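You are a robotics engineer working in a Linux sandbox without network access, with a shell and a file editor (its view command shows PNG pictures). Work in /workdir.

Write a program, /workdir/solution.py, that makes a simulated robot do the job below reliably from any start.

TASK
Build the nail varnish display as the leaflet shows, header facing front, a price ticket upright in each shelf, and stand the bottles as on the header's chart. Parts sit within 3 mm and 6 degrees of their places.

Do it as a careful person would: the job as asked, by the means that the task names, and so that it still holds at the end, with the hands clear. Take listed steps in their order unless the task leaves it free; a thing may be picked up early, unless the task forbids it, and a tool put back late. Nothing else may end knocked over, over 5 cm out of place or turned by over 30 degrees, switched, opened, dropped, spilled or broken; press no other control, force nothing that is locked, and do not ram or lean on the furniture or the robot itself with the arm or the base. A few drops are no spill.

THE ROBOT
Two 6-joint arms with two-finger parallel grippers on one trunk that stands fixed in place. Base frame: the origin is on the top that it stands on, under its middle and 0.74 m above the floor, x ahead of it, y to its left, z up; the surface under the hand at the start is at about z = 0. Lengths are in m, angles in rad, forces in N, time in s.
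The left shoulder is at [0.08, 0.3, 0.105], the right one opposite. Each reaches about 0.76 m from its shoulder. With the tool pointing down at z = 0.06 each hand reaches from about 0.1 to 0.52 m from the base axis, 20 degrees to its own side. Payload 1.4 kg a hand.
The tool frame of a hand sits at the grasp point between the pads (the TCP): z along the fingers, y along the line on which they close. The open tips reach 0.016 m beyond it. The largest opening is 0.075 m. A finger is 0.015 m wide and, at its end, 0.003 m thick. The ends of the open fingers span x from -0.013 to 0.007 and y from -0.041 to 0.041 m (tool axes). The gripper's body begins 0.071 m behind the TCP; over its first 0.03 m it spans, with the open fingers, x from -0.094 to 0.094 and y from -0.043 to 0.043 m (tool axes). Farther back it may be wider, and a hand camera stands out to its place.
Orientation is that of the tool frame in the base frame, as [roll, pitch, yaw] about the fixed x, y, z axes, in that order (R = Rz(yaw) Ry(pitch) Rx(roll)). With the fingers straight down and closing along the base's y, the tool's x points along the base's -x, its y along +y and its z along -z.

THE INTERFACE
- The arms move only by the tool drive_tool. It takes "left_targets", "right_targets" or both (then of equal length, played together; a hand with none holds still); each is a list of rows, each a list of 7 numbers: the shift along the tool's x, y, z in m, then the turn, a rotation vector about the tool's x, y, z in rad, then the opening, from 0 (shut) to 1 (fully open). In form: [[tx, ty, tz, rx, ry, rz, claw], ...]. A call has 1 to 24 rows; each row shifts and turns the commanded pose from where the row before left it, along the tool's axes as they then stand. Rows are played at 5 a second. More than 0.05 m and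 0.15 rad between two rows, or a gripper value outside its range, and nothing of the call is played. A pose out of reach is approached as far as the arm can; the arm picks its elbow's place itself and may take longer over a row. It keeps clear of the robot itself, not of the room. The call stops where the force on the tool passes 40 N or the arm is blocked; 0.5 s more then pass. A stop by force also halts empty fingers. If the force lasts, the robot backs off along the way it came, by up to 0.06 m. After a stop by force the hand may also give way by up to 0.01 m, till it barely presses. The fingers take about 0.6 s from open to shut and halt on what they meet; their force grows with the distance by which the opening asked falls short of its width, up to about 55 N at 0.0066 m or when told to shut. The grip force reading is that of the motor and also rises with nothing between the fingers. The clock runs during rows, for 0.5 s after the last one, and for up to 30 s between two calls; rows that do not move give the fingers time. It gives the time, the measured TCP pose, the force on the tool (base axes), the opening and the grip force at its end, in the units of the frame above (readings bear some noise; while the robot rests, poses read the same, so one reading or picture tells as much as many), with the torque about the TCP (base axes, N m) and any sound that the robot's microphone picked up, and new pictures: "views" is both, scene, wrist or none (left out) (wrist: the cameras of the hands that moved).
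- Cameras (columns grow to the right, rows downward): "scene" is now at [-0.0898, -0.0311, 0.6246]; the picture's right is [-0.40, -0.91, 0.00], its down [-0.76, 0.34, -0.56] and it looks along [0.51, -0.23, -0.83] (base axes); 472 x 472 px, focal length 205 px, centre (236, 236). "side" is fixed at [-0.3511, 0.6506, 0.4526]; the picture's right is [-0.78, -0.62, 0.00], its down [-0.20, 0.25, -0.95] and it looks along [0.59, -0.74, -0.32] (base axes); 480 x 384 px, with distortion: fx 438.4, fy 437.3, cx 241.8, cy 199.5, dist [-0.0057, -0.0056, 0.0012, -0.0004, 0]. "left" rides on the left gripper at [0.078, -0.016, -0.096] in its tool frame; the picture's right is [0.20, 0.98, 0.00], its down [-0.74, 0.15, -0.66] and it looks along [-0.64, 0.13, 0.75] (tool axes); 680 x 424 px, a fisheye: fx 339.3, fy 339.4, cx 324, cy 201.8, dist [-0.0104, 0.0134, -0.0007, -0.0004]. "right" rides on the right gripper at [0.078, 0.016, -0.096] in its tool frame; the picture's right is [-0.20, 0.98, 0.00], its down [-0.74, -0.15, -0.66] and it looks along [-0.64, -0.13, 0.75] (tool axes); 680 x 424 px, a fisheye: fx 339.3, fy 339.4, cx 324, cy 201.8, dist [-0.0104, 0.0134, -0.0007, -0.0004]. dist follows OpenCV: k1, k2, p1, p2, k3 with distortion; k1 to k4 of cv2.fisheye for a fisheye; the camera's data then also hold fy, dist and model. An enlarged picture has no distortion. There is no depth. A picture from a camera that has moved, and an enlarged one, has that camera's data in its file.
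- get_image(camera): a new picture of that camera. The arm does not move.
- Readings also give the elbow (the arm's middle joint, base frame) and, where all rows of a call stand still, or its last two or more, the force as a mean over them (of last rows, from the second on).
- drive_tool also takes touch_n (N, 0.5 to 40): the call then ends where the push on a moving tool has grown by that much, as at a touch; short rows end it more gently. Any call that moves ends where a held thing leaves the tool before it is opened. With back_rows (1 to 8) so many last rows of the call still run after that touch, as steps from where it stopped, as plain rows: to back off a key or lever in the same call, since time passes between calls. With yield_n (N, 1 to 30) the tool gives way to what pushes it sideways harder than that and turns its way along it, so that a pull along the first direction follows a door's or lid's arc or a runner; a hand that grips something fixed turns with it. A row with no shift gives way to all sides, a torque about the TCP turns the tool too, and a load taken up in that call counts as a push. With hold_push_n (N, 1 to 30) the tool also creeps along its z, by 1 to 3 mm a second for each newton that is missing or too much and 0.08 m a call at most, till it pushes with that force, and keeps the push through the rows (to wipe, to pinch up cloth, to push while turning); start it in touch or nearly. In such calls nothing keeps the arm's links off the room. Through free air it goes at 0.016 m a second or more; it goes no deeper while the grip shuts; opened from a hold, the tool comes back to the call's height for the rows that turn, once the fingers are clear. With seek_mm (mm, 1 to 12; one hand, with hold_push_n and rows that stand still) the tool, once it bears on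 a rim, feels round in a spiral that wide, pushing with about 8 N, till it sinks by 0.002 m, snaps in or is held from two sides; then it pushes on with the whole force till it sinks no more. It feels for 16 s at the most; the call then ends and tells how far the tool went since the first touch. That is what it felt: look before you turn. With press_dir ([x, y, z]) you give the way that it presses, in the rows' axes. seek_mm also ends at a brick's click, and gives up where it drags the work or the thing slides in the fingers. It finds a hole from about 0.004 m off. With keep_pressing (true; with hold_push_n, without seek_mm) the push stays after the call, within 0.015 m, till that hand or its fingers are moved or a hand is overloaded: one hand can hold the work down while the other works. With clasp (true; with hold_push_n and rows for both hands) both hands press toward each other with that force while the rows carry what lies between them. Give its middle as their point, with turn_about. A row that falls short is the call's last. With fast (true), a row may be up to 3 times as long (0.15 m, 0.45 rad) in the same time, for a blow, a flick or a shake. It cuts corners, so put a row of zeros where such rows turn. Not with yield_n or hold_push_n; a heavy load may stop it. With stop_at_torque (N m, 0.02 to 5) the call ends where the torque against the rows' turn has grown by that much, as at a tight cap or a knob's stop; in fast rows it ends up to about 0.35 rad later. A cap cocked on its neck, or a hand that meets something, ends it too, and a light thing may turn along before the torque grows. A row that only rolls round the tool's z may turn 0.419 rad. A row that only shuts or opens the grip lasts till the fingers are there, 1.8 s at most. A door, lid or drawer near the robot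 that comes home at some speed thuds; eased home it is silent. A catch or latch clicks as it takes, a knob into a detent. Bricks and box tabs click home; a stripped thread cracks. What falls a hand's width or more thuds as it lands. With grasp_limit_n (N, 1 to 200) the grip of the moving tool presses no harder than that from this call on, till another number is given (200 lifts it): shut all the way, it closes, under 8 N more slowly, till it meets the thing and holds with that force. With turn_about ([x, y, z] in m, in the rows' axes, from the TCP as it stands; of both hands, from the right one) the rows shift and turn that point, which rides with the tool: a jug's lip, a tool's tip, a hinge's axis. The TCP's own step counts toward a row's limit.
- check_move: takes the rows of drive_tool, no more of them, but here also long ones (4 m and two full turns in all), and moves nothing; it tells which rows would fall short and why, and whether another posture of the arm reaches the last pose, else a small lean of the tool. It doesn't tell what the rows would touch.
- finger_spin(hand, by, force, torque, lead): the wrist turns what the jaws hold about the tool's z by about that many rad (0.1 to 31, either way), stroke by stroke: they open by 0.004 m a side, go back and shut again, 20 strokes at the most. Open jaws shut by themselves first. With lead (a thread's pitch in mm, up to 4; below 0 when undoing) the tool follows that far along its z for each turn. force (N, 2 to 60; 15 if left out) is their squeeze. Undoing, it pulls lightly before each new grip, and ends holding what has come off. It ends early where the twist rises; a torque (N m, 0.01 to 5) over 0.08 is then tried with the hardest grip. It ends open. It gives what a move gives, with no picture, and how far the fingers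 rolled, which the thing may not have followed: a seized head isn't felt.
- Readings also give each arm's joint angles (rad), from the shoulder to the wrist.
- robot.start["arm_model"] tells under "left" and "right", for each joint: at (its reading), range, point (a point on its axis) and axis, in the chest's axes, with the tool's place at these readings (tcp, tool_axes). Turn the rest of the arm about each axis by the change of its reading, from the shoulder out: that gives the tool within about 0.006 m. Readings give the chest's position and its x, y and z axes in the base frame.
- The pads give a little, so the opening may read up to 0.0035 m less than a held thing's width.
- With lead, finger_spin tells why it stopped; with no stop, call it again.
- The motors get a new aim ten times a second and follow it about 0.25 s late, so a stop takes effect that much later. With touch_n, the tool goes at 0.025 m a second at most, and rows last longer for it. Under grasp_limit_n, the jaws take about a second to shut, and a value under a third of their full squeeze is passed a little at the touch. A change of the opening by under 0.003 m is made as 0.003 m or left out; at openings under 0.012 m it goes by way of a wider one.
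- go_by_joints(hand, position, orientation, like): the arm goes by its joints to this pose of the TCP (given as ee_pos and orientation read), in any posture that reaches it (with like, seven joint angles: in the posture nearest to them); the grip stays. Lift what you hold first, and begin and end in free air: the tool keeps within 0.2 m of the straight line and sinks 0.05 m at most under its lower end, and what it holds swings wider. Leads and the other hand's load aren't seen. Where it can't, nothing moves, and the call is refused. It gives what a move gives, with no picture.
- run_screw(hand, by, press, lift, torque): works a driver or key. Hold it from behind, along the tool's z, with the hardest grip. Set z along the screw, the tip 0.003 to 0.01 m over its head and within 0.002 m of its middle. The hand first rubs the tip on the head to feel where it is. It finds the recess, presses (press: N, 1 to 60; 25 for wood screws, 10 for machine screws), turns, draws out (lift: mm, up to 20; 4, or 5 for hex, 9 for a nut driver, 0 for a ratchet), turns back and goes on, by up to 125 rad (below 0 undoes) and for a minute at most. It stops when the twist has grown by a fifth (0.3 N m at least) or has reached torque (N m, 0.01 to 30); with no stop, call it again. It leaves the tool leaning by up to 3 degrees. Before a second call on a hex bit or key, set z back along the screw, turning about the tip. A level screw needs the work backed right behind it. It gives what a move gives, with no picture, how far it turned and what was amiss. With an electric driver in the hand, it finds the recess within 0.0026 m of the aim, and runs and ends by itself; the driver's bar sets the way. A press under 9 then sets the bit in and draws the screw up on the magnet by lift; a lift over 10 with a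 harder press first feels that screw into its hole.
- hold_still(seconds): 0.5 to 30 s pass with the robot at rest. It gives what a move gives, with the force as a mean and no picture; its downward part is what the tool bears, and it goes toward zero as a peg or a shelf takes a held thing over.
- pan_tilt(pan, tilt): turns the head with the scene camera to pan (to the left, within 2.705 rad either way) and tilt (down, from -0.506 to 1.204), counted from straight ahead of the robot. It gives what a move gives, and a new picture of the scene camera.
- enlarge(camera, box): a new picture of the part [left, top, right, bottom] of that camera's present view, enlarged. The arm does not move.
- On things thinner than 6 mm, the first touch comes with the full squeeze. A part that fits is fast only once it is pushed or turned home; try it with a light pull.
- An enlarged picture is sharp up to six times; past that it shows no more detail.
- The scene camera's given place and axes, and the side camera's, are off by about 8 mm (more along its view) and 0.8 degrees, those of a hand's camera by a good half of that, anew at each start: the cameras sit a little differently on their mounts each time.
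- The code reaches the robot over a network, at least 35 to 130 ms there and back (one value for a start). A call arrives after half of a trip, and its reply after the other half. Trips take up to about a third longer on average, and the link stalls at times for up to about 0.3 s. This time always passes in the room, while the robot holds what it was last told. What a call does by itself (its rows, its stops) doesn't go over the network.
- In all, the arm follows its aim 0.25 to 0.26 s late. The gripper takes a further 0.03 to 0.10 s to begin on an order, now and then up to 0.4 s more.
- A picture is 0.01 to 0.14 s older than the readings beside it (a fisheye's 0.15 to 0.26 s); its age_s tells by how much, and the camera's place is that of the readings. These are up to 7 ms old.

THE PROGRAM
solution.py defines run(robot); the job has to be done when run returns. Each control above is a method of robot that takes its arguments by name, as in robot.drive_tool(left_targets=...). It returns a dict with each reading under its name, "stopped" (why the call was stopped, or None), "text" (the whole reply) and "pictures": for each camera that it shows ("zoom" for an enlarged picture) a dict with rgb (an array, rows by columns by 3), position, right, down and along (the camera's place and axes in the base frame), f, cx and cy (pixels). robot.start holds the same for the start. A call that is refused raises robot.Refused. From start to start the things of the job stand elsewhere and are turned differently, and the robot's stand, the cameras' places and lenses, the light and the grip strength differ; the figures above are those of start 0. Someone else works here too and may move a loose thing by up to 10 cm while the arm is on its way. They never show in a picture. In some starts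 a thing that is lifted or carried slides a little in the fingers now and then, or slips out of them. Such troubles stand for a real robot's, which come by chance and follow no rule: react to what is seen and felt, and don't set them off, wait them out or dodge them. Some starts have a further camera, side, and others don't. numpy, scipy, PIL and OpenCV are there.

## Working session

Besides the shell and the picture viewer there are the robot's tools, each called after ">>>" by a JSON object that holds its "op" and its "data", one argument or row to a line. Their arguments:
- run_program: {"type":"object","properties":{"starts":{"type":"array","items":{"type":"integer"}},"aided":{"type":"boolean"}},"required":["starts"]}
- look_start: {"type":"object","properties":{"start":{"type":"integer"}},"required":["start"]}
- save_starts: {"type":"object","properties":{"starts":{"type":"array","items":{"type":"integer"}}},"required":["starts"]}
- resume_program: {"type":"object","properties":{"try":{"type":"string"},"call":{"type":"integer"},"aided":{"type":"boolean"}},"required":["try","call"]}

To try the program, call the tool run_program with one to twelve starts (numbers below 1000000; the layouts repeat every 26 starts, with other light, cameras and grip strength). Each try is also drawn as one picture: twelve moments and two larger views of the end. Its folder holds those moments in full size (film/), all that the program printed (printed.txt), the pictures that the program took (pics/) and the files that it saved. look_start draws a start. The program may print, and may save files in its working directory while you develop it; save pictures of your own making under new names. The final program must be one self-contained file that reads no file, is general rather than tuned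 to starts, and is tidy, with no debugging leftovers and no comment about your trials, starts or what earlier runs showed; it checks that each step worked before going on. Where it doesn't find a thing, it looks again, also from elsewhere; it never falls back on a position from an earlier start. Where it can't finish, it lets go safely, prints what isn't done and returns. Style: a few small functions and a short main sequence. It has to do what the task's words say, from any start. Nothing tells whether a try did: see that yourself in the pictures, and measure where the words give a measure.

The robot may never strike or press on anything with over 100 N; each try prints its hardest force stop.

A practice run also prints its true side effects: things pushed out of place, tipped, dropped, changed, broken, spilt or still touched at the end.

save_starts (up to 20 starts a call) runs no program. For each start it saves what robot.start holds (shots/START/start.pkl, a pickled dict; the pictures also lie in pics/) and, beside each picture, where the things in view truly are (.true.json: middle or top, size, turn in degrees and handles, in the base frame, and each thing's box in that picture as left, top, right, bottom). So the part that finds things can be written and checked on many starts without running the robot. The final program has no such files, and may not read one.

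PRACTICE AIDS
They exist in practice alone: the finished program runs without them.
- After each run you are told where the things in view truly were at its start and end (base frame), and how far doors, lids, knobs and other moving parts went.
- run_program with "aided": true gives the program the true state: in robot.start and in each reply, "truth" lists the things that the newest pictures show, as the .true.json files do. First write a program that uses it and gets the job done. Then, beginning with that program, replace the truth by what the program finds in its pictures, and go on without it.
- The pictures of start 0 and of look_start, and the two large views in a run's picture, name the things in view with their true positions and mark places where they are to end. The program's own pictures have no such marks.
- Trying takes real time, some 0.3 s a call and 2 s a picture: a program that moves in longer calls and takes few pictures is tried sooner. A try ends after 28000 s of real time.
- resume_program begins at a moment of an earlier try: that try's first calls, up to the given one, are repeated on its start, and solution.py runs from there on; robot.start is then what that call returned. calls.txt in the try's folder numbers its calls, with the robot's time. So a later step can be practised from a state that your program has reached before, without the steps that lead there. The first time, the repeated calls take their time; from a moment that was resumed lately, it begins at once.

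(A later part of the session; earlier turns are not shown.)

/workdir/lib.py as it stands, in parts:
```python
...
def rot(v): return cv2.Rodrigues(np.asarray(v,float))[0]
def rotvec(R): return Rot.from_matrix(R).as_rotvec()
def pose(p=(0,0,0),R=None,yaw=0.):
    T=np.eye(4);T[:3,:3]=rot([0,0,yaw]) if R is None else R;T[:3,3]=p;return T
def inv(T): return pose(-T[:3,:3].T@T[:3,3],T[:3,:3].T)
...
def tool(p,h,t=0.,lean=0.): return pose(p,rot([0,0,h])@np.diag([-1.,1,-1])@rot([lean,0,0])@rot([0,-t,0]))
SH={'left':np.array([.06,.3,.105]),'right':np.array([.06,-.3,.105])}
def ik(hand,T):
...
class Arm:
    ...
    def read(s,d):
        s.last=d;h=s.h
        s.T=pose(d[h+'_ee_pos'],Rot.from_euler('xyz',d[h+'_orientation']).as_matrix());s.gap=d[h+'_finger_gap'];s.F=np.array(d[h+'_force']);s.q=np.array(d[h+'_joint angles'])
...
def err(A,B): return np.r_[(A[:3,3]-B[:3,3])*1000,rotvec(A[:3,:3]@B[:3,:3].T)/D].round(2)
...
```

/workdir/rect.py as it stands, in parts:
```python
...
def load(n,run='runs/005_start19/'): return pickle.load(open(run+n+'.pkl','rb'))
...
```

```bash
cd /workdir; cat > ana4.py <<'E'
from trk import *
res=pickle.load(open('sweepres.pkl','rb'))
exec(open('ana2.py').read().split("for s in res")[0].split("'rb'))")[1])
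prev=None
for h,Tc,T1,T2,q7,F,Cr,Ct,sc in res[19]:
    qc=ik(h,Tc)[0];q1=ik(h,T1)[0];q2=ik(h,T2)[0]
    if prev is not None: print(h[0],''.join('+' if x>0 else '-' for x in qc-prev),((q1-qc)/D).round(2),((q2-qc)/D).round(2),F)
    prev=qc
E
python3 ana4.py
```

```text
r +--++- [-0.26  0.41  0.8  -2.87 -0.63  2.13] [-0.16  0.42  0.7  -0.48 -0.65  0.31] [-0.8 -0.2 -2.1]
r -+---- [ 0.11  0.06  1.35  1.02 -0.3   0.78] [ 0.06  0.03  1.04  0.44 -0.27  0.43] [-1.7 -1.4 -1.5]
r --+-+- [-0.1   1.47 -0.71  1.79 -2.89  1.58] [-0.17  1.02 -0.57  0.6  -0.97  0.6 ] [3.6 0.8 0.4]
r ++-+-- [-0.17 -1.14  1.19 -1.09  1.65  1.26] [-0.04 -1.08  1.16 -0.84  0.5   0.57] [-3.4 -1.6 -1.9]
r ++-+-- [ 0.1  -0.83  0.98 -2.2   1.89  1.64] [ 0.12 -0.87  0.94 -0.4   0.53  0.43] [-3.  -1.8 -3. ]
r +-+--- [ 0.07  0.79 -1.43  2.52  2.61  2.3 ] [ 0.06  0.77 -0.99  1.04  0.66  0.55] [-0.2  1.8  1.5]
r +-++-+ [-0.15 -0.32 -0.92 -1.82  1.31 -1.01] [-0.07 -0.26 -0.94 -0.44  0.64 -0.21] [0.4 0.3 1. ]
r -++-+- [ 0.24 -0.48 -0.86  2.06 -2.51  1.01] [ 0.1  -0.52 -0.7   0.66 -0.77  0.46] [0.8 0.9 2. ]
r +--+++ [-0.32  0.79  0.83 -2.84 -1.75 -1.88] [-0.29  0.58  0.88 -0.66 -1.08 -0.26] [ 0.  -0.4 -1.5]
r +-+--+ [-0.17  0.79 -0.28  1.62  3.45 -2.91] [-0.11  0.7  -0.17  0.74  0.82 -0.65] [0.5 1.3 0.4]
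r +-+--+ [-0.4  -0.17 -1.06  2.29  0.96 -0.78] [-0.34 -0.16 -0.95  1.04  0.61 -0.42] [ 1.2 -0.2  1.2]
r -+-+-+ [ 0.38 -0.25  1.2  -2.74 -0.52 -2.89] [ 0.33 -0.32  0.8  -0.37 -0.45 -0.3 ] [-0.9 -2.5 -2. ]
r +-+-++ [-0.32  0.53 -0.93  3.36 -0.75 -2.55] [-0.33  0.55 -0.8   0.79 -0.48 -0.77] [0.8 2.2 2.1]
r -+-+-+ [ 0.17 -0.37  1.11 -1.04  2.9  -2.32] [ 0.15 -0.44  0.93 -0.45  0.8  -0.22] [-1.1 -3.3 -2. ]
r ++--++ [-0.33 -0.86  1.5   0.18 -1.26 -2.38] [-0.38 -0.76  1.11  0.2  -0.58 -0.65] [ 0.  -3.7 -1.8]
r -+-+++ [ 0.28 -1.31  1.64 -3.27 -2.01 -1.47] [ 0.31 -0.68  0.68 -0.4  -0.64 -0.52] [-1.3 -3.4 -2.8]
r -+--+- [-0.26 -0.44  1.5   1.34 -3.17  2.28] [-0.23 -0.51  0.98  0.58 -1.04  0.71] [-1.8 -3.  -1.9]
r -+-+-- [ 0.25 -0.82  1.24 -0.81  0.83  3.16] [ 0.24 -0.87  1.11 -0.78  0.65  0.63] [-2.7 -1.6 -2.1]
r -+++-- [ 0.09 -1.07 -0.31 -1.02  1.47  2.26] [ 0.11 -0.96 -0.37 -0.65  0.41  0.44] [-1.3 -0.1  0. ]
r +--+-- [-0.23  0.62  1.01 -1.46  0.96  1.37] [-0.22  0.42  0.84 -0.74  0.71  0.58] [ 0.2 -0.1 -1.1]
r +-+--+ [-0.11  1.44 -1.15  2.81  1.27 -0.81] [ 0.08  1.39 -1.02  0.93  0.51 -0.56] [2.1 4.1 2.5]
r --++++ [ 0.08  0.31 -0.73 -1.35 -1.67 -3.99] [ 0.03  0.22 -0.43 -0.88 -0.89 -0.23] [1.6 0.5 1. ]
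r ++-+-+ [-0.02 -0.59  1.35 -1.71  0.73 -2.03] [ 0.09 -0.58  0.97 -0.52  0.35 -0.31] [-1.7 -2.6 -1.3]
r ++-+-- [-0.46 -0.74  0.76 -0.62  0.97  3.52] [-0.37 -0.68  0.68 -0.27  0.62  0.64] [-1.2 -3.  -0.9]
r ++-+-- [ 0.27 -1.01  1.23 -0.62  1.78  0.57] [ 0.29 -0.92  0.93 -0.57  0.6   0.62] [-1.4 -4.1 -2.6]
l --+--+ [ 0.29 -0.21 -0.28  1.33  4.17 -3.28] [ 0.11 -0.2  -0.3   0.58  0.94 -0.67] [0.4 0.4 1.3]
l --+-+- [ 0.28  0.23 -0.83  1.76 -2.09  1.15] [ 0.1   0.2  -0.75  0.81 -0.38  0.48] [1.4 0.5 1.1]
l -+-++- [ 0.19 -0.69  1.2  -1.49 -0.92  1.41] [ 0.23 -0.59  1.05 -0.82 -0.4   0.73] [-1.   1.  -2.7]
l ++-+++ [-0.08 -0.95  1.02 -3.11 -1.72 -2.55] [-0.02 -0.52  0.74 -0.52 -0.76 -0.6 ] [-2.1  0.6 -1.4]
l -+--++ [-0.03 -0.19  1.02  1.66 -1.84 -0.97] [-0.11 -0.27  0.94  0.74 -0.51 -0.68] [-0.7  1.2 -2.1]
l --++-+ [ 0.17  1.13 -0.6  -1.76  0.27 -1.72] [ 0.07  0.8  -0.47 -0.58  0.25 -0.51] [ 0.8 -2.7 -0.6]
l --++++ [ 0.49 -0.35 -0.91 -0.4  -1.89 -2.11] [ 0.26 -0.38 -0.73 -0.35 -0.83 -1.04] [ 0.3 -0.2  1.4]
l +-+-+- [-0.06  0.77 -0.86  2.9  -1.64 -0.27] [-0.09  0.69 -0.79  0.86 -1.25 -0.28] [ 0.4 -2.4  1. ]
l +-+--+ [-0.29  0.89 -1.07  1.56  2.31 -3.24] [-0.36  0.59 -0.47  0.54  0.78 -0.94] [ 0.7 -2.3  1.1]
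l --++++ [ 0.53 -0.13 -1.02 -1.96  0.08 -1.98] [ 0.43 -0.15 -0.82 -0.61  0.14 -0.49] [-0.1  0.   0.1]
l ++---- [-0.19 -0.51  1.37 -0.1   0.98  0.74] [-0.06 -0.53  1.26 -0.14  0.65  0.75] [-2.1  1.9 -0.8]
l -+-+-- [-0.   -0.82  0.84 -1.59  0.8   2.55] [ 0.05 -0.73  0.51 -0.26  0.46  0.65] [-3.2  3.3 -2.1]
l --+-+- [ 0.32  0.07 -0.83  2.28 -1.21  2.32] [ 0.32 -0.07 -0.81  1.04 -0.75  0.72] [1.  0.1 0.9]
l ++---- [-0.33 -0.29  1.21  0.97  2.07  2.34] [-0.34 -0.15  0.8   0.94  0.74  0.4 ] [-1.6  0.8 -1.7]
l ---+-- [ 0.14  0.02  0.81 -2.5   0.98  1.91] [ 0.16 -0.1   0.86 -0.92  0.64  0.49] [ 0.4 -0.8 -2.7]
l -++--+ [ 0.39 -0.02  0.7   1.81  1.69 -1.06] [ 0.24  0.    0.66  0.98  0.93 -0.77] [ 0.4 -0.3 -0.9]
l -+-++- [ 0.25 -0.77  1.38 -2.77 -2.48  2.42] [ 0.2  -0.68  0.91 -0.74 -0.78  0.61] [-1.   3.1 -2.8]
l +-+++- [-0.12  0.42 -0.57 -1.02 -2.85  1.97] [-0.17  0.53 -0.72 -0.57 -0.67  0.47] [ 0.2 -1.5  1.1]
l --+++- [ 0.09  0.4  -0.99 -0.48 -1.85  1.49] [ 0.04  0.41 -0.78 -0.33 -0.93  0.37] [ 0.4 -1.3  1.7]
l -+-+-+ [ 0.09 -0.41  1.11 -1.84  1.8  -1.87] [ 0.1  -0.32  0.72 -0.38  0.81 -0.91] [ 0.9  2.3 -1.9]
l +-+--+ [-0.2  -0.03 -0.94  1.49  2.89 -2.33] [-0.02 -0.06 -0.67  0.71  0.56 -0.39] [ 0.9 -0.5  0.9]
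l ++-+-+ [-0.23 -0.23  1.15 -0.4   1.62 -1.28] [-0.21 -0.18  0.82 -0.35  0.88 -0.67] [-1.2  0.9 -2. ]
l ++---+ [-0.18 -0.61  1.35  0.89  2.66 -1.61] [-0.16 -0.6   0.86  0.52  0.69 -0.5 ] [-2.8  1.7 -1.2]
l --+-+- [ 0.04 -0.12 -1.28  1.84 -2.76  3.99] [ 0.11 -0.07 -0.84  1.01 -0.81  0.99] [-0.1  0.   1.9]
l -+++++ [ 0.12 -0.55 -0.44 -2.14 -2.9  -4.01] [ 0.05 -0.45 -0.48 -0.48 -0.89 -0.75] [-1.2  0.1  0.4]
l +-+--- [-0.67  0.32 -1.03  2.24  1.44  4.15] [-0.48  0.29 -0.52  0.72  0.72  0.45] [ 0.1 -0.5  2.3]
```

```bash
cd /workdir
ls shots/0 shots/0/pics; python3 mont.py pics/m1.png 3 1.0 shots/{0,3,6,8,10,15}/pics/000_scene.png; cat lay.py; cat mont.py
```

```text
shots/0:
pics
start.pkl

shots/0/pics:
000_left.json
000_left.png
000_left.true.json
000_right.json
000_right.png
000_right.true.json
000_scene.json
000_scene.png
000_scene.true.json
000_side.json
000_side.png
000_side.true.json
import json,glob,numpy as np,cv2
def truth(s):
    th={}
    for f in glob.glob(f'shots/{s%26}/pics/*.true.json'):
        for t in json.load(open(f))['things']:
            th[(t['name'],tuple(t['centre']))]=t
    return [th[k] for k in sorted(th)]
if __name__=='__main__':
    W=np.full((4*400,7*270,3),255,np.uint8)
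    for s in range(26):
        im=np.full((270,400,3),255,np.uint8)
        def px(p): return (int(200-p[1]*300-20),int(250-p[0]*300-20))
        print(s,end=' ')
        for t in truth(s):
            c=np.array(t['centre'][:2]);a=np.radians(t['yaw']);R=np.array([[np.cos(a),-np.sin(a)],[np.sin(a),np.cos(a)]])
            sx,sy=t['size'][0]/2,t['size'][1]/2
            P=[px(c+R@np.array(v)) for v in [(-sx,-sy),(sx,-sy),(sx,sy),(-sx,sy)]]
            col={'bla':(0,0,0),'pur':(200,0,130),'whi':(130,130,130),'pin':(200,100,255)}.get(t['name'][:3],(0,160,200))
            cv2.polylines(im,[np.array(P)],True,col,1)
            if 'base' in t['name'] or 'shelf' in t['name']: cv2.line(im,P[0],P[1],(0,0,255),2)
            if 'base' in t['name']: print('base',t['centre'][:2],t['yaw'],end=' ')
            if 'header' in t['name']: print('hdr',t['centre'][:2],t['yaw'],end=' ')
            if 'side' in t['name']: print('side',t['centre'][:2],t['yaw'],end=' ')
        tk=[t for t in truth(s) if 'ticket' in t['name']]
        print('tk',tk[1]['centre'][:2],tk[1]['yaw'],len(truth(s)))
        for y in (.3,-.3): cv2.circle(im,px((0.06,y)),12,(0,0,0),2)
        cv2.putText(im,str(s),(5,20),0,.7,(0,0,0),2)
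        cv2.rectangle(im,(0,0),(399,269),(0,0,0))
        if s==0: W=np.full((7*270,4*400,3),255,np.uint8)
        W[(s//4)*270:(s//4+1)*270,(s%4)*400:(s%4+1)*400]=im
    cv2.imwrite('/tmp/m.png',W)
import sys
from PIL import Image
def mont(files,out,cols=3,scale=1.0):
    ims=[Image.open(f).convert('RGB') for f in files]
    ims=[i.resize((int(i.width*scale),int(i.height*scale)),Image.LANCZOS) for i in ims]
    w=max(i.width for i in ims);h=max(i.height for i in ims)
    rows=(len(ims)+cols-1)//cols
    W=Image.new('RGB',(w*cols,h*rows))
    for k,i in enumerate(ims): W.paste(i,((k%cols)*w,(k//cols)*h))
    W.save(out)
if __name__=='__main__':
    mont(sys.argv[4:],sys.argv[1],int(sys.argv[2]),float(sys.argv[3]))
```

View /workdir/pics/m1.png

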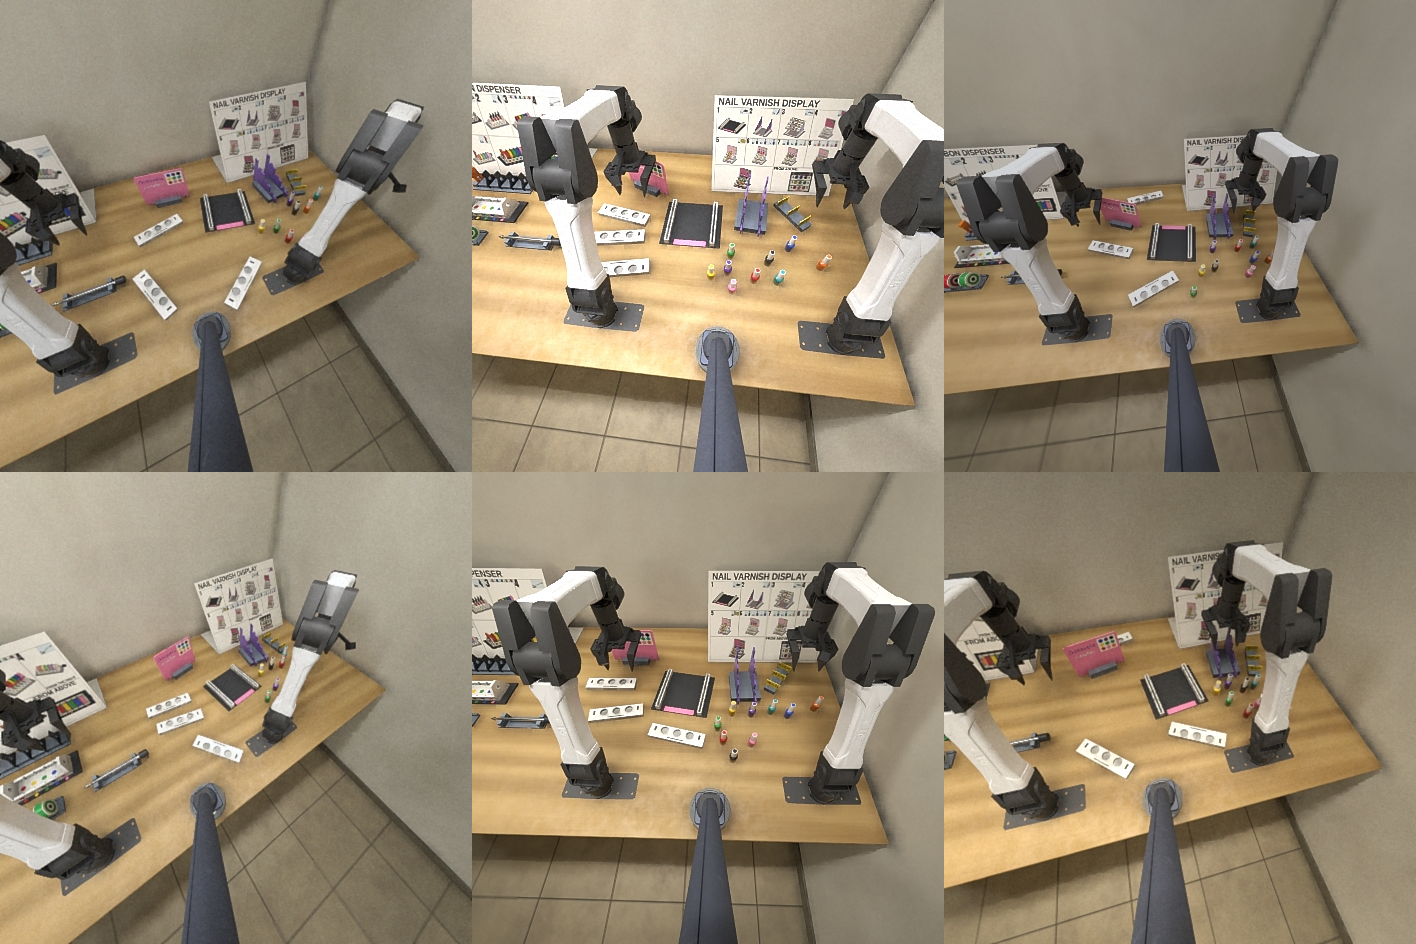

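```bash
cd /workdir; cat >> lib.py <<'E'
def fk(hand,q):
    a,q2,q4,q5,q6,q7=q;rad=np.array([np.cos(a),np.sin(a),0]);lat=np.array([-np.sin(a),np.cos(a),0]);up=np.array([0,0,1.])
    d=lambda p:np.sin(p)*rad+np.cos(p)*up;pitch=q2+q4+q5
    W=SH[hand]+.02*rad+.264*d(q2)+.2522*d(q2+q4-.2403)+.074*d(pitch)
    z=d(pitch)*np.cos(q6)+lat*np.sin(q6);x=d(pitch+np.pi/2);R=np.c_[x,np.cross(z,x),z]@rot([0,0,q7])
    return pose(W-R@[-.044,0,-.1663],R)
E
cat > solution.py <<'E'
import sys; sys.path.insert(0,'/workdir')
from lib import *
DB=np.array([.25,-.7,.9,-.65,.7,.55])*D
def run(robot):
    A=Arm(robot,'right');rng=np.random.default_rng(0)
    def goj(T): A.read(robot.go_by_joints(hand=A.h,position=list(T[:3,3]),orientation=list(Rot.from_matrix(T[:3,:3]).as_euler('xyz'))));A.C=T
    def play(Ts):
        rows=[]
        for T in Ts:
            d=inv(A.C)@T;rows.append([*d[:3,3],*rotvec(d[:3,:3]),1]);A.C=T
        A.play(rows)
    pats={'a':np.array([2,-2,1.6,-1.6,1.3,-1.3,1,-1,.5,0]),'b':np.array([2.5,-2.5,2.5,-2.5,2,-2,1.5,-1.5,1,-1,0]),
      'c':np.array([3,-3,3,-3,3,-3,2.5,-2.5,2,-2,1.5,-1.5,1,0]),
      'd':np.array([1.6,1.6,-1.4,-1.4,1.2,1.2,-1.1,-1.1,1,1,-.9,-.9,.7,.7,0]),'e':np.array([1.5,-1.5]*5+[1.2,-1.2,1,-1,0])}
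    Ts=[]
    while len(Ts)<7:
        T=tool([rng.uniform(.2,.4),rng.uniform(-.3,.1),rng.uniform(.13,.2)],rng.uniform(-1,1.5),rng.uniform(0,40)*D)
        if ik(A.h,T)[1].min()>.15: Ts.append(T)
    for k,pat in pats.items():
        print(k)
        for T in Ts:
            goj(T);q=ik(A.h,T)[0];t=A.last['time_s']
            play([fk(A.h,q+DB*a*.9) for a in pat]);e1=err(A.T,T);q1=ik(A.h,A.T)[0]
            t=A.last['time_s']-t
            A.read(robot.hold_still(seconds=2))
            print(((q1-q)/D).round(2),e1,err(A.T,T)[:3],'%.1f'%t)
E
python3 -c "
from lib import *
T=tool([.3,0,.1],.5,.3,.1);print(err(fk('right',ik('right',T)[0]),T))"
```

```text
[ 0.  0. -0.  0. -0.  0.]
```

>>> {"op": "run_program", "data": {
  "starts": [19]
}}

```text
start 19: the program ran to its end; ended at 251 s after 105 calls; force stops 0; side effects: none; picture: runs/008_start19/film.png
truly, at the start (base frame, m): black display base middle [0.298, 0.041, 0.013], turned -89.0 degrees; purple stepped side middle [0.415, -0.108, 0.062], turned -97.0 degrees; purple stepped side middle [0.408, -0.164, 0.062], turned -97.0 degrees; white shelf bar middle [0.241, 0.273, 0.008], turned -78.0 degrees; white shelf bar middle [0.353, 0.37, 0.008], turned 113.0 degrees; white shelf bar middle [0.565, 0.067, 0.008], turned -175.0 degrees; pink header card middle [0.536, 0.228, 0.074], turned -67.0 degrees; yellow price ticket middle [0.375, -0.302, 0.023], turned -81.0 degrees; yellow price ticket middle [0.425, -0.294, 0.023], turned -81.0 degrees; yellow price ticket middle [0.474, -0.287, 0.023], turned -81.0 degrees; red nail varnish middle [0.173, -0.178, 0.033], turned -64.0 degrees; pink nail varnish middle [0.292, -0.228, 0.033], turned -80.0 degrees; orange nail varnish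 middle [0.164, -0.251, 0.033], turned -85.0 degrees; yellow nail varnish middle [0.285, -0.102, 0.033], turned -81.0 degrees; green nail varnish middle [0.168, -0.06, 0.033], turned -128.0 degrees; teal nail varnish middle [0.292, -0.283, 0.033], turned 45.0 degrees
truly, at the end (base frame, m): black display base middle [0.298, 0.041, 0.013], turned -89.0 degrees; purple stepped side middle [0.415, -0.108, 0.062], turned -97.0 degrees; purple stepped side middle [0.408, -0.164, 0.062], turned -97.0 degrees; white shelf bar middle [0.241, 0.273, 0.008], turned -78.0 degrees; white shelf bar middle [0.353, 0.37, 0.008], turned 113.0 degrees; white shelf bar middle [0.565, 0.067, 0.008], turned -175.0 degrees; pink header card middle [0.536, 0.228, 0.074], turned -67.0 degrees; yellow price ticket middle [0.375, -0.302, 0.023], turned -81.0 degrees; yellow price ticket middle [0.425, -0.294, 0.023], turned -81.0 degrees; yellow price ticket middle [0.474, -0.287, 0.023], turned -81.0 degrees; red nail varnish middle [0.173, -0.178, 0.033], turned -64.0 degrees; pink nail varnish middle [0.292, -0.228, 0.033], turned -80.0 degrees; orange nail varnish middle [0.164, -0.251, 0.033], turned -85.0 degrees; yellow nail varnish middle [0.285, -0.102, 0.033], turned -81.0 degrees; green nail varnish middle [0.168, -0.06, 0.033], turned -128.0 degrees; teal nail varnish middle [0.292, -0.283, 0.033], turned 45.0 degrees
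[ 0.1   0.26  0.33 -0.05 -0.16  0.09] [-0.26 -0.21 -2.24 -0.25  0.5  -0.04] [-0.26 -0.11 -2.24] 2.8
[ 0.14 -0.37 -0.49  0.21  0.12 -0.02] [-1.44  0.32  5.04  0.63 -0.21  0.21] [-1.44  0.32  5.34] 2.8
[-0.04  0.33 -0.06  0.33 -0.16  0.12] [-0.59 -0.97 -1.66 -0.38  0.49 -0.2 ] [-0.59 -0.97 -1.56] 2.9
[0.33 0.34 0.02 0.16 0.11 0.09] [-1.21  1.65 -1.7  -0.12  0.51  0.27] [-1.11  1.65 -1.6 ] 2.9
c
[-0.17  0.13  0.08  0.    0.32 -0.13] [-0.49 -0.21 -1.27  0.11  0.41 -0.05] [-0.49 -0.21 -1.27] 3.4
[-0.21 -0.17  0.14  0.2   0.22 -0.07] [-0.55 -1.65 -0.16 -0.01  0.23 -0.03] [-0.55 -1.65 -0.06] 3.4
[-0.12  0.02  0.04  0.    0.2  -0.25] [-0.27 -0.2  -0.42  0.11  0.18  0.15] [-0.37 -0.4  -0.52] 3.5
[ 0.23 -0.11 -0.02  0.19 -0.11  0.22] [-1.06  0.19  0.16 -0.04  0.09 -0.01] [-1.06  0.09  0.16] 3.4
[ 0.19 -0.29  0.16  0.2   0.16 -0.06] [-2.44 -0.58  1.14 -0.02  0.14  0.31] [-2.34 -0.58  1.24] 3.4
[ 0.01  0.03  0.11  0.13 -0.04  0.09] [-0.89 -0.47 -0.86 -0.14  0.25 -0.09] [-0.89 -0.57 -0.86] 3.4
[ 0.06 -0.08  0.16  0.06  0.04 -0.12] [-1.01 -0.15 -0.4  -0.07  0.15  0.18] [-0.91 -0.15 -0.3 ] 3.4
d
[-0.11 -0.05  0.03 -0.08  0.45 -0.01] [-0.29  0.69 -0.27  0.44  0.15 -0.09] [-0.29  0.69 -0.27] 3.6
[-0.14 -0.03  0.42 -0.13  0.13  0.01] [-0.35 -1.05 -2.16 -0.08  0.26 -0.07] [-0.55 -0.75 -2.06] 3.6
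[-0.02  0.08  0.16  0.01  0.09 -0.24] [-0.57  0.   -1.22 -0.02  0.34  0.21] [-0.57  0.   -1.12] 3.7
[-0.21  0.33 -0.17  0.04 -0.08 -0.04] [ 0.94 -0.61  0.06 -0.14  0.16 -0.2 ] [ 0.94 -0.61  0.16] 3.6
[ 0.21 -0.35 -0.13  0.16  0.05  0.04] [-2.04  0.02  3.14  0.32 -0.09  0.19] [-2.04  0.12  3.14] 3.6
[ 0.08  0.21 -0.03  0.14 -0.1  -0.11] [-0.29 -0.07 -1.06 -0.26  0.21  0.15] [-0.39 -0.07 -1.16] 3.6
[ 0.09  0.28  0.13  0.02  0.24 -0.1 ] [-0.71  0.85 -1.9  -0.01  0.49  0.24] [-0.71  0.75 -1.9 ] 3.6
e
[-0.19 -0.03 -0.11 -0.01  0.57 -0.2 ] [-0.19  0.69  0.13  0.5   0.26 -0.  ] [-0.19  0.79  0.13] 3.6
[-0.25 -0.34  0.27  0.2  -0.06  0.03] [-0.45 -2.85  0.24 -0.1   0.07 -0.31] [-0.45 -2.75  0.34] 3.6
[-0.    0.39 -0.09 -0.34  0.33 -0.24] [ 2.03  1.1  -1.42  0.25  0.09  0.3 ] [ 1.93  1.1  -1.42] 3.6
[-0.2   0.17 -0.09  0.1  -0.13 -0.08] [ 0.34 -0.91 -0.04 -0.19  0.12 -0.17] [ 0.34 -0.91  0.06] 3.6
[ 0.2  -0.33 -0.17  0.26  0.17 -0.1 ] [-2.34 -0.18  3.04  0.25 -0.    0.36] [-2.24 -0.08  3.14] 3.6
[-0.    0.56 -0.13  0.42 -0.14  0.02] [-0.59 -0.77 -2.56 -0.51  0.69 -0.07] [-0.59 -0.77 -2.56] 3.6
[ 0.18  0.5   0.59 -0.13  0.18 -0.22] [-1.51  0.65 -5.   -0.34  0.94  0.42] [-1.51  0.75 -4.8 ] 3.6
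```

```bash
cd /workdir; cat > solution.py <<'E'
import sys; sys.path.insert(0,'/workdir')
from lib import *
DB=np.array([.25,.7,.9,.65,.7,.55])*D
def run(robot):
    A=Arm(robot,'right');rng=np.random.default_rng(0)
    def goj(T): A.read(robot.go_by_joints(hand=A.h,position=list(T[:3,3]),orientation=list(Rot.from_matrix(T[:3,:3]).as_euler('xyz'))));A.C=T
    def play(Ts):
        rows=[]
        for T in Ts:
            d=inv(A.C)@T;rows.append([*d[:3,3],*rotvec(d[:3,:3]),1]);A.C=T
        A.play(rows)
    out=[]
    for T in (tool([.33,-.1,.14],.6,20*D),tool([.25,-.05,.2],-.3,35*D)):
        goj(T);q=ik(A.h,T)[0];sg=np.array([1,1,-1,1,1,1]);log=[]
        for a in np.r_[np.arange(0,2.5,.1),np.arange(2.5,-2.5,-.1),np.arange(-2.5,2.5,.1)]:
            c=q+DB*a*sg;play([fk(A.h,c)]);log.append((a,(ik(A.h,A.T)[0]-q)/DB/sg,A.q,A.F))
        out.append(log)
    pickle.dump(out,open('log.pkl','wb'))
E
cat > plot.py <<'E'
import numpy as np,cv2
COL=[(255,0,0),(0,160,0),(0,0,255),(200,0,200),(0,150,200),(0,0,0),(150,150,0)]
def plot(curves,w=450,h=400,lim=None,title=''):
    im=np.full((h,w,3),255,np.uint8);al=np.vstack([np.c_[x,y] for x,y in curves]);lo,hi=(al.min(0),al.max(0)) if lim is None else np.array(lim)
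    f=lambda x,y:np.c_[30+(x-lo[0])/(hi[0]-lo[0]+1e-12)*(w-40),h-20-(y-lo[1])/(hi[1]-lo[1]+1e-12)*(h-40)].astype(np.int32)
    for i,(x,y) in enumerate(curves):
        P=f(np.array(x),np.array(y));cv2.polylines(im,[P],False,COL[i%7],1,cv2.LINE_AA)
        for p in P: cv2.circle(im,tuple(map(int,p)),2,COL[i%7],-1)
    cv2.putText(im,'%s x %.3g..%.3g y %.3g..%.3g'%(title,lo[0],hi[0],lo[1],hi[1]),(5,14),0,.45,(0,0,0));return im
E
```

```text
(no output)
```

>>> {"op": "run_program", "data": {
  "starts": [19]
}}

```text
start 19: the program ran to its end; ended at 211 s after 252 calls; force stops 0; side effects: none; picture: runs/009_start19/film.png
truly, at the start (base frame, m): black display base middle [0.298, 0.041, 0.013], turned -89.0 degrees; purple stepped side middle [0.415, -0.108, 0.062], turned -97.0 degrees; purple stepped side middle [0.408, -0.164, 0.062], turned -97.0 degrees; white shelf bar middle [0.241, 0.273, 0.008], turned -78.0 degrees; white shelf bar middle [0.353, 0.37, 0.008], turned 113.0 degrees; white shelf bar middle [0.565, 0.067, 0.008], turned -175.0 degrees; pink header card middle [0.536, 0.228, 0.074], turned -67.0 degrees; yellow price ticket middle [0.375, -0.302, 0.023], turned -81.0 degrees; yellow price ticket middle [0.425, -0.294, 0.023], turned -81.0 degrees; yellow price ticket middle [0.474, -0.287, 0.023], turned -81.0 degrees; red nail varnish middle [0.173, -0.178, 0.033], turned -64.0 degrees; pink nail varnish middle [0.292, -0.228, 0.033], turned -80.0 degrees; orange nail varnish middle [0.164, -0.251, 0.033], turned -85.0 degrees; yellow nail varnish middle [0.285, -0.102, 0.033], turned -81.0 degrees; green nail varnish middle [0.168, -0.06, 0.033], turned -128.0 degrees; teal nail varnish middle [0.292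, -0.283, 0.033], turned 45.0 degrees
truly, at the end (base frame, m): black display base middle [0.298, 0.041, 0.013], turned -89.0 degrees; purple stepped side middle [0.415, -0.108, 0.062], turned -97.0 degrees; purple stepped side middle [0.408, -0.164, 0.062], turned -97.0 degrees; white shelf bar middle [0.241, 0.273, 0.008], turned -78.0 degrees; white shelf bar middle [0.353, 0.37, 0.008], turned 113.0 degrees; white shelf bar middle [0.565, 0.067, 0.008], turned -175.0 degrees; pink header card middle [0.536, 0.228, 0.074], turned -67.0 degrees; yellow price ticket middle [0.375, -0.302, 0.023], turned -81.0 degrees; yellow price ticket middle [0.425, -0.294, 0.023], turned -81.0 degrees; yellow price ticket middle [0.474, -0.287, 0.023], turned -81.0 degrees; red nail varnish middle [0.173, -0.178, 0.033], turned -64.0 degrees; pink nail varnish middle [0.292, -0.228, 0.033], turned -80.0 degrees; orange nail varnish middle [0.164, -0.251, 0.033], turned -85.0 degrees; yellow nail varnish middle [0.285, -0.102, 0.033], turned -81.0 degrees; green nail varnish middle [0.168, -0.06, 0.033], turned -128.0 degrees; teal nail varnish middle [0.292, -0.283, 0.033], turned 45.0 degrees
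```

```bash
cd /workdir; python3 -c "
import pickle,glob
from plot import *
o=pickle.load(open(sorted(glob.glob('runs/*/log.pkl'))[-1],'rb'))
ims=[plot([([r[0] for r in l],[r[1][j] for r in l]) for l in o],lim=[(-2.5,-2.5),(2.5,2.5)],title='q%d'%j) for j in range(6)]
cv2.imwrite('pics/m1.png',np.vstack([np.hstack(ims[:3]),np.hstack(ims[3:])]))
"
```

```text
(no output)
```

View /workdir/pics/m1.png

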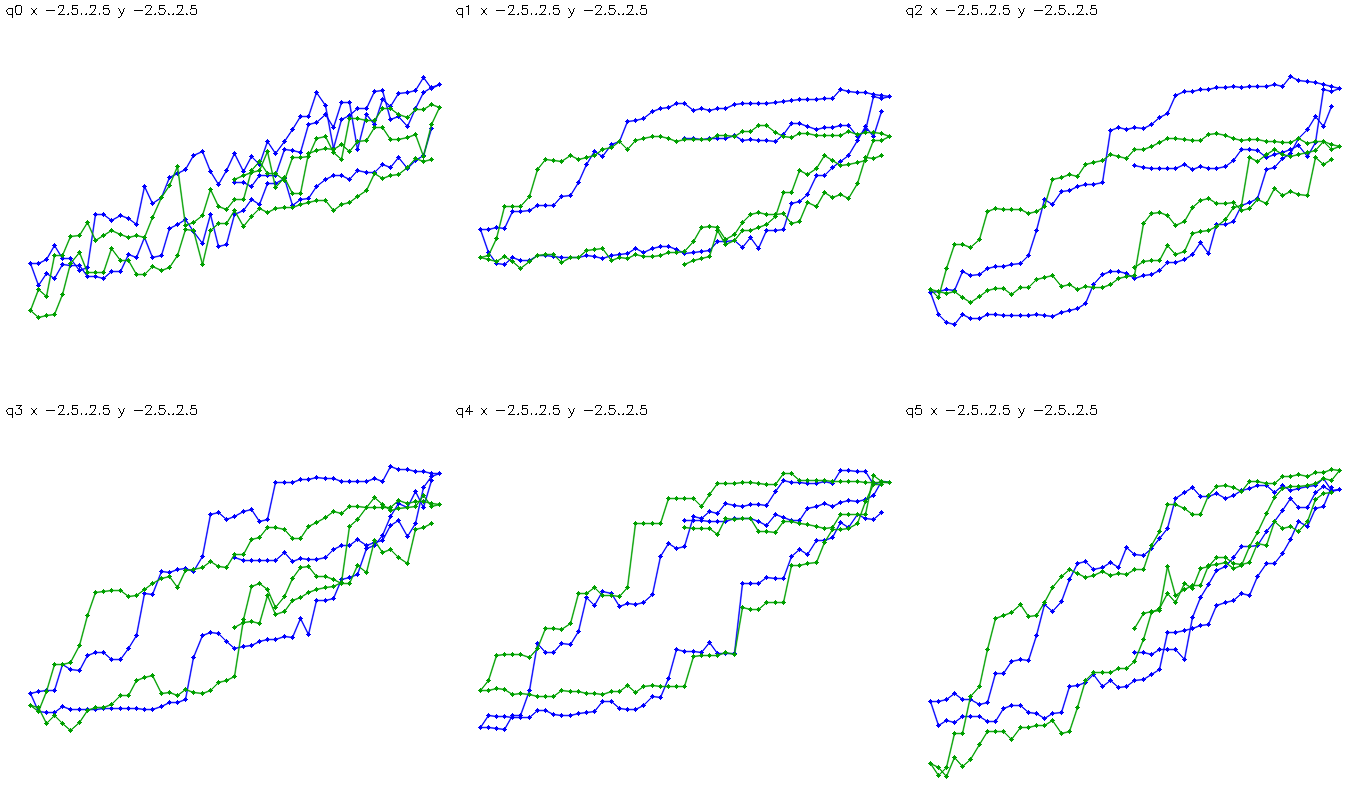

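```bash
cd /workdir; python3 -c "
import pickle,glob
from plot import *
from lib import *
DB=np.array([.25,.7,.9,.65,.7,.55])*D
o=pickle.load(open(sorted(glob.glob('runs/*/log.pkl'))[-1],'rb'))
l=o[0];sg=np.array([1,1,-1,1,1,1])
a=np.array([r[1]*DB*sg for r in l]);b=np.array([r[2][[0,1,3,4,5,6]] for r in l])
a-=a.mean(0);b-=b.mean(0);b*=np.sign((a*b).sum(0))
print((a-b).std(0)/D)
ims=[plot([(np.arange(len(a)),a[:,j]/D),(np.arange(len(a)),b[:,j]/D)],w=680,h=300,title='q%d'%j) for j in range(6)]
cv2.imwrite('pics/m1.png',np.vstack([np.hstack(ims[i:i+2]) for i in (0,2,4)]))
"
```

```text
[0.0379 0.0519 0.0632 0.0573 0.0589 0.0463]
```

View /workdir/pics/m1.png

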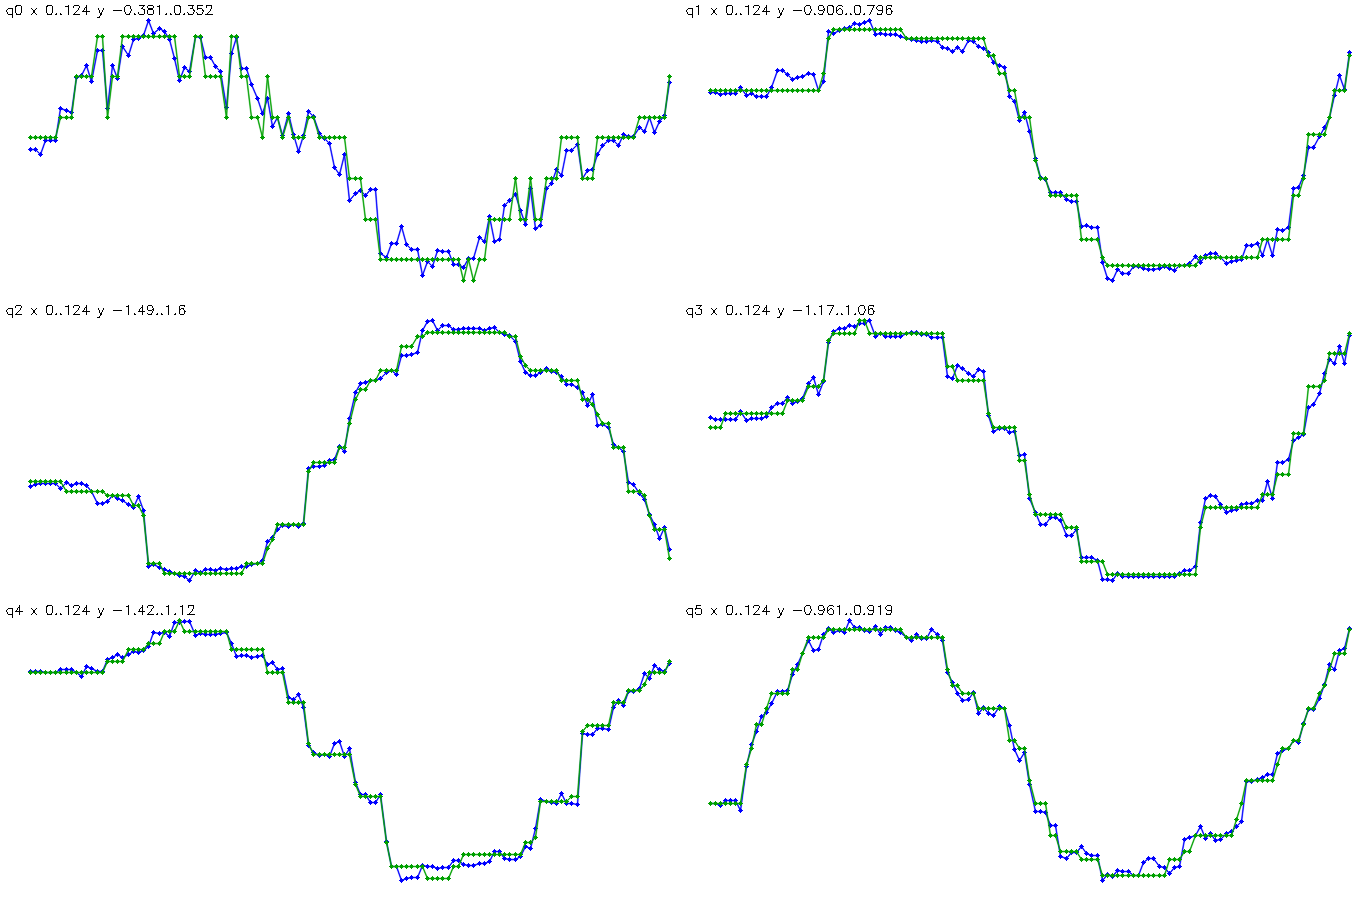

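```bash
cd /workdir
python3 lay.py; cp /tmp/m.png pics/lay.png; cat feas.py
```

```text
0 base [0.393, -0.201] -102.0 hdr [0.536, -0.007] -96.0 side [0.425, -0.385] -82.0 side [0.433, -0.44] -82.0 tk [0.413, -0.53] -104.0 16
1 base [0.247, -0.011] 2.0 hdr [0.524, 0.226] -91.0 side [0.413, -0.206] -91.0 side [0.414, -0.15] -91.0 tk [0.406, -0.362] -97.0 16
2 base [0.31, -0.213] 0.0 hdr [0.41, 0.036] -95.0 side [0.435, -0.435] -92.0 side [0.436, -0.379] -92.0 tk [0.446, -0.518] -106.0 16
3 base [0.373, 0.11] -89.0 hdr [0.524, 0.29] -113.0 side [0.418, -0.11] -95.0 side [0.423, -0.054] -95.0 tk [0.441, -0.217] -51.0 16
4 base [0.405, -0.224] -91.0 hdr [0.586, -0.044] -72.0 side [0.417, -0.425] -98.0 side [0.424, -0.369] -98.0 tk [0.43, -0.545] -98.0 16
5 base [0.252, -0.122] 11.0 hdr [0.521, 0.131] -75.0 side [0.409, -0.327] -98.0 side [0.416, -0.271] -98.0 tk [0.401, -0.451] -83.0 16
6 base [0.353, -0.012] 82.0 hdr [0.476, 0.197] -111.0 side [0.421, -0.249] -94.0 side [0.425, -0.193] -94.0 tk [0.417, -0.352] -108.0 16
7 base [0.379, -0.126] -88.0 hdr [0.528, -0.005] -92.0 side [0.426, -0.323] -90.0 side [0.427, -0.267] -90.0 tk [0.397, -0.453] -106.0 16
8 base [0.33, -0.307] -83.0 hdr [0.544, -0.166] -78.0 side [0.432, -0.528] -97.0 side [0.439, -0.472] -97.0 tk [0.432, -0.633] -87.0 16
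9 base [0.338, -0.215] -91.0 hdr [0.482, -0.04] -109.0 side [0.417, -0.374] -77.0 side [0.429, -0.429] -77.0 tk [0.426, -0.565] -102.0 16
10 base [0.379, 0.096] -99.0 hdr [0.536, 0.292] -90.0 side [0.409, -0.086] -87.0 side [0.411, -0.142] -87.0 tk [0.446, -0.237] -123.0 16
11 base [0.403, -0.223] -88.0 hdr [0.566, 0.015] -60.0 side [0.427, -0.428] -90.0 side [0.427, -0.372] -90.0 tk [0.45, -0.55] -76.0 16
12 base [0.385, 0.1] -13.0 hdr [0.582, 0.251] -52.0 side [0.418, -0.086] -79.0 side [0.429, -0.141] -79.0 tk [0.434, -0.254] -62.0 16
13 base [0.35, -0.099] -90.0 hdr [0.452, 0.16] -104.0 side [0.432, -0.247] -83.0 side [0.439, -0.302] -83.0 tk [0.427, -0.429] -70.0 16
14 base [0.375, -0.329] -178.0 hdr [0.545, -0.165] -56.0 side [0.418, -0.464] -87.0 side [0.421, -0.52] -87.0 tk [0.443, -0.632] -116.0 16
15 base [0.342, -0.104] -81.0 hdr [0.496, 0.129] -76.0 side [0.418, -0.339] -95.0 side [0.423, -0.283] -95.0 tk [0.402, -0.422] -107.0 16
16 base [0.363, -0.202] -90.0 hdr [0.436, 0.001] -64.0 side [0.423, -0.348] -87.0 side [0.426, -0.404] -87.0 tk [0.421, -0.494] -99.0 16
17 base [0.215, 0.123] 6.0 hdr [0.443, 0.192] -112.0 side [0.416, -0.073] -107.0 side [0.432, -0.02] -107.0 tk [0.4, -0.252] -64.0 16
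18 base [0.387, 0.064] -2.0 hdr [0.488, 0.357] -98.0 side [0.411, -0.132] -91.0 side [0.412, -0.076] -91.0 tk [0.407, -0.232] -92.0 16
19 base [0.298, 0.041] -89.0 hdr [0.536, 0.228] -67.0 side [0.408, -0.164] -97.0 side [0.415, -0.108] -97.0 tk [0.425, -0.294] -81.0 16
20 base [0.415, -0.204] -7.0 hdr [0.524, 0.028] -115.0 side [0.445, -0.391] -89.0 side [0.446, -0.447] -89.0 tk [0.427, -0.556] -91.0 16
21 base [0.411, -0.209] 72.0 hdr [0.545, 0.011] -87.0 side [0.429, -0.371] -86.0 side [0.433, -0.427] -86.0 tk [0.428, -0.543] -72.0 16
22 base [0.393, -0.317] -176.0 hdr [0.512, -0.064] -86.0 side [0.429, -0.512] -95.0 side [0.434, -0.456] -95.0 tk [0.423, -0.665] -126.0 16
23 base [0.356, 0.031] 11.0 hdr [0.49, 0.229] -91.0 side [0.411, -0.215] -102.0 side [0.422, -0.16] -102.0 tk [0.426, -0.313] -72.0 16
24 base [0.22, 0.075] -6.0 hdr [0.52, 0.34] -71.0 side [0.421, -0.138] -95.0 side [0.426, -0.083] -95.0 tk [0.45, -0.258] -114.0 16
25 base [0.36, 0.142] 172.0 hdr [0.476, 0.357] -101.0 side [0.43, -0.062] -75.0 side [0.444, -0.116] -75.0 tk [0.432, -0.236] -82.0 16
from trk import *
from lay import truth
import itertools
def P(x=0,y=0,z=0,yaw=0): return pose(np.array([x,y,z])*MM,yaw=yaw)
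def up(T,z):
    T=T.copy();T[...,2,3]+=z;return T
def tl(x,y,z,h,t): return tool(np.array([x,y,z])*MM,h*D,t*D)
def card_ok(G,pts):
    Q=app(inv(G),pts*MM)/MM
    return not ((Q[:,2]<-56)&(Q[:,0]>-104)&(Q[:,0]<14)).any() and not ((Q[:,2]<-85)&(Q[:,0]>-20)&(Q[:,0]<110)).any()
hp=np.array([(x,0,z) for x in np.linspace(-86,86,18) for z in np.linspace(0,135,14)])
GR=dict(side=[tl(0,22,z,90,t) for t,z in ((0,64),(10,64),(20,62),(30,62),(40,62),(-10,70),(-20,76))],
 shelf=[tl(x,0,19,h,t) for h in (0,180) for t in (-20,-10,0,10,20,30,40) for x in (0,)],
 ticket=[tl(0,0,33,h,t) for h in (0,180) for t in (-30,-20,-10,0,10,20,30)],
 header=[G for G in [tl(x,0,z,h,t) for h in (0,180) for t in range(-100,101,10) for x in (-74,-50,-25,0,25,50,74) for z in (60,80,100,122)] if card_ok(G,hp) and app(G,[.089,0,-.11])[2]>.035 and app(G,[0,0,-.166])[2]>.06 and app(G,[-.097,0,-.09])[2]>.02])
GR={k:np.array(v) for k,v in GR.items()}
LIFT=dict(side=.035,shelf=.03,ticket=.025,header=.035)
def marg(h,T,lift): return np.minimum(ik(h,T)[1].min(-1),ik(h,up(T,lift))[1].min(-1))
SEAT=dict(side=[P(-70,0,6),P(70,0,6)],shelf=[P(0,-56,30),P(0,-10,58),P(0,36,86)],header=[P(0,69.5,90)],ticket=[P(0,-71.5,36),P(0,-25.5,64),P(0,20.5,92)])
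def things(s):
    o={}
    for t in truth(s):
        k=[k for k in ('base','side','shelf','header','ticket','varnish') if k in t['name']][0]
        o.setdefault(k,[]).append(pose([*t['centre'][:2],t['foot_top_z'][0]],yaw=t['yaw']*D))
    return o
def picks(th): return {k:[{h:marg(h,T@GR[k],LIFT[k]) for h in SH} for T in th[k]] for k in GR}
def score(pk,B):
    out={}
    for k in GR:
        pl=[{h:marg(h,B@S@GR[k],.025) for h in SH} for S in SEAT[k]]
        M=np.array([[max(np.minimum(p[h],q[h]).max() for h in SH) for q in pl] for p in pk[k]])
        out[k]=max(min(M[i,j] for i,j in enumerate(pm)) for pm in itertools.permutations(range(len(M))))
        if k=='shelf': out['shelfplace']=min(max(q[h].max() for h in SH) for q in pl)
    BG=np.array([tl(0,0,58,h,t) for h in range(0,360,20) for t in (0,15,30)])
    fr=np.array([abs(h-90)<75 and t>=15 for h in range(0,360,20) for t in (0,15,30)])
    out['bottle']=min(marg('right',B@P(x,y,z)@BG[fr],.025).max() for x in (-40,40) for y,z in ((-50,35),(42,91)))
    return out
if __name__=='__main__':
  print(len(GR['header']))
  for s in range(26):
    th=things(s);pk=picks(th);B=th['base'][0]
    print(s,B[:2,3],int(rotvec(B[:3,:3])[2]/D),'pick',{k:[round(float(max(p[h].max() for h in SH)),2) for p in v] for k,v in pk.items() if k in('shelf','header')},'| both',' '.join(f'{k}:{v:.2f}' for k,v in score(pk,B).items()))
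```

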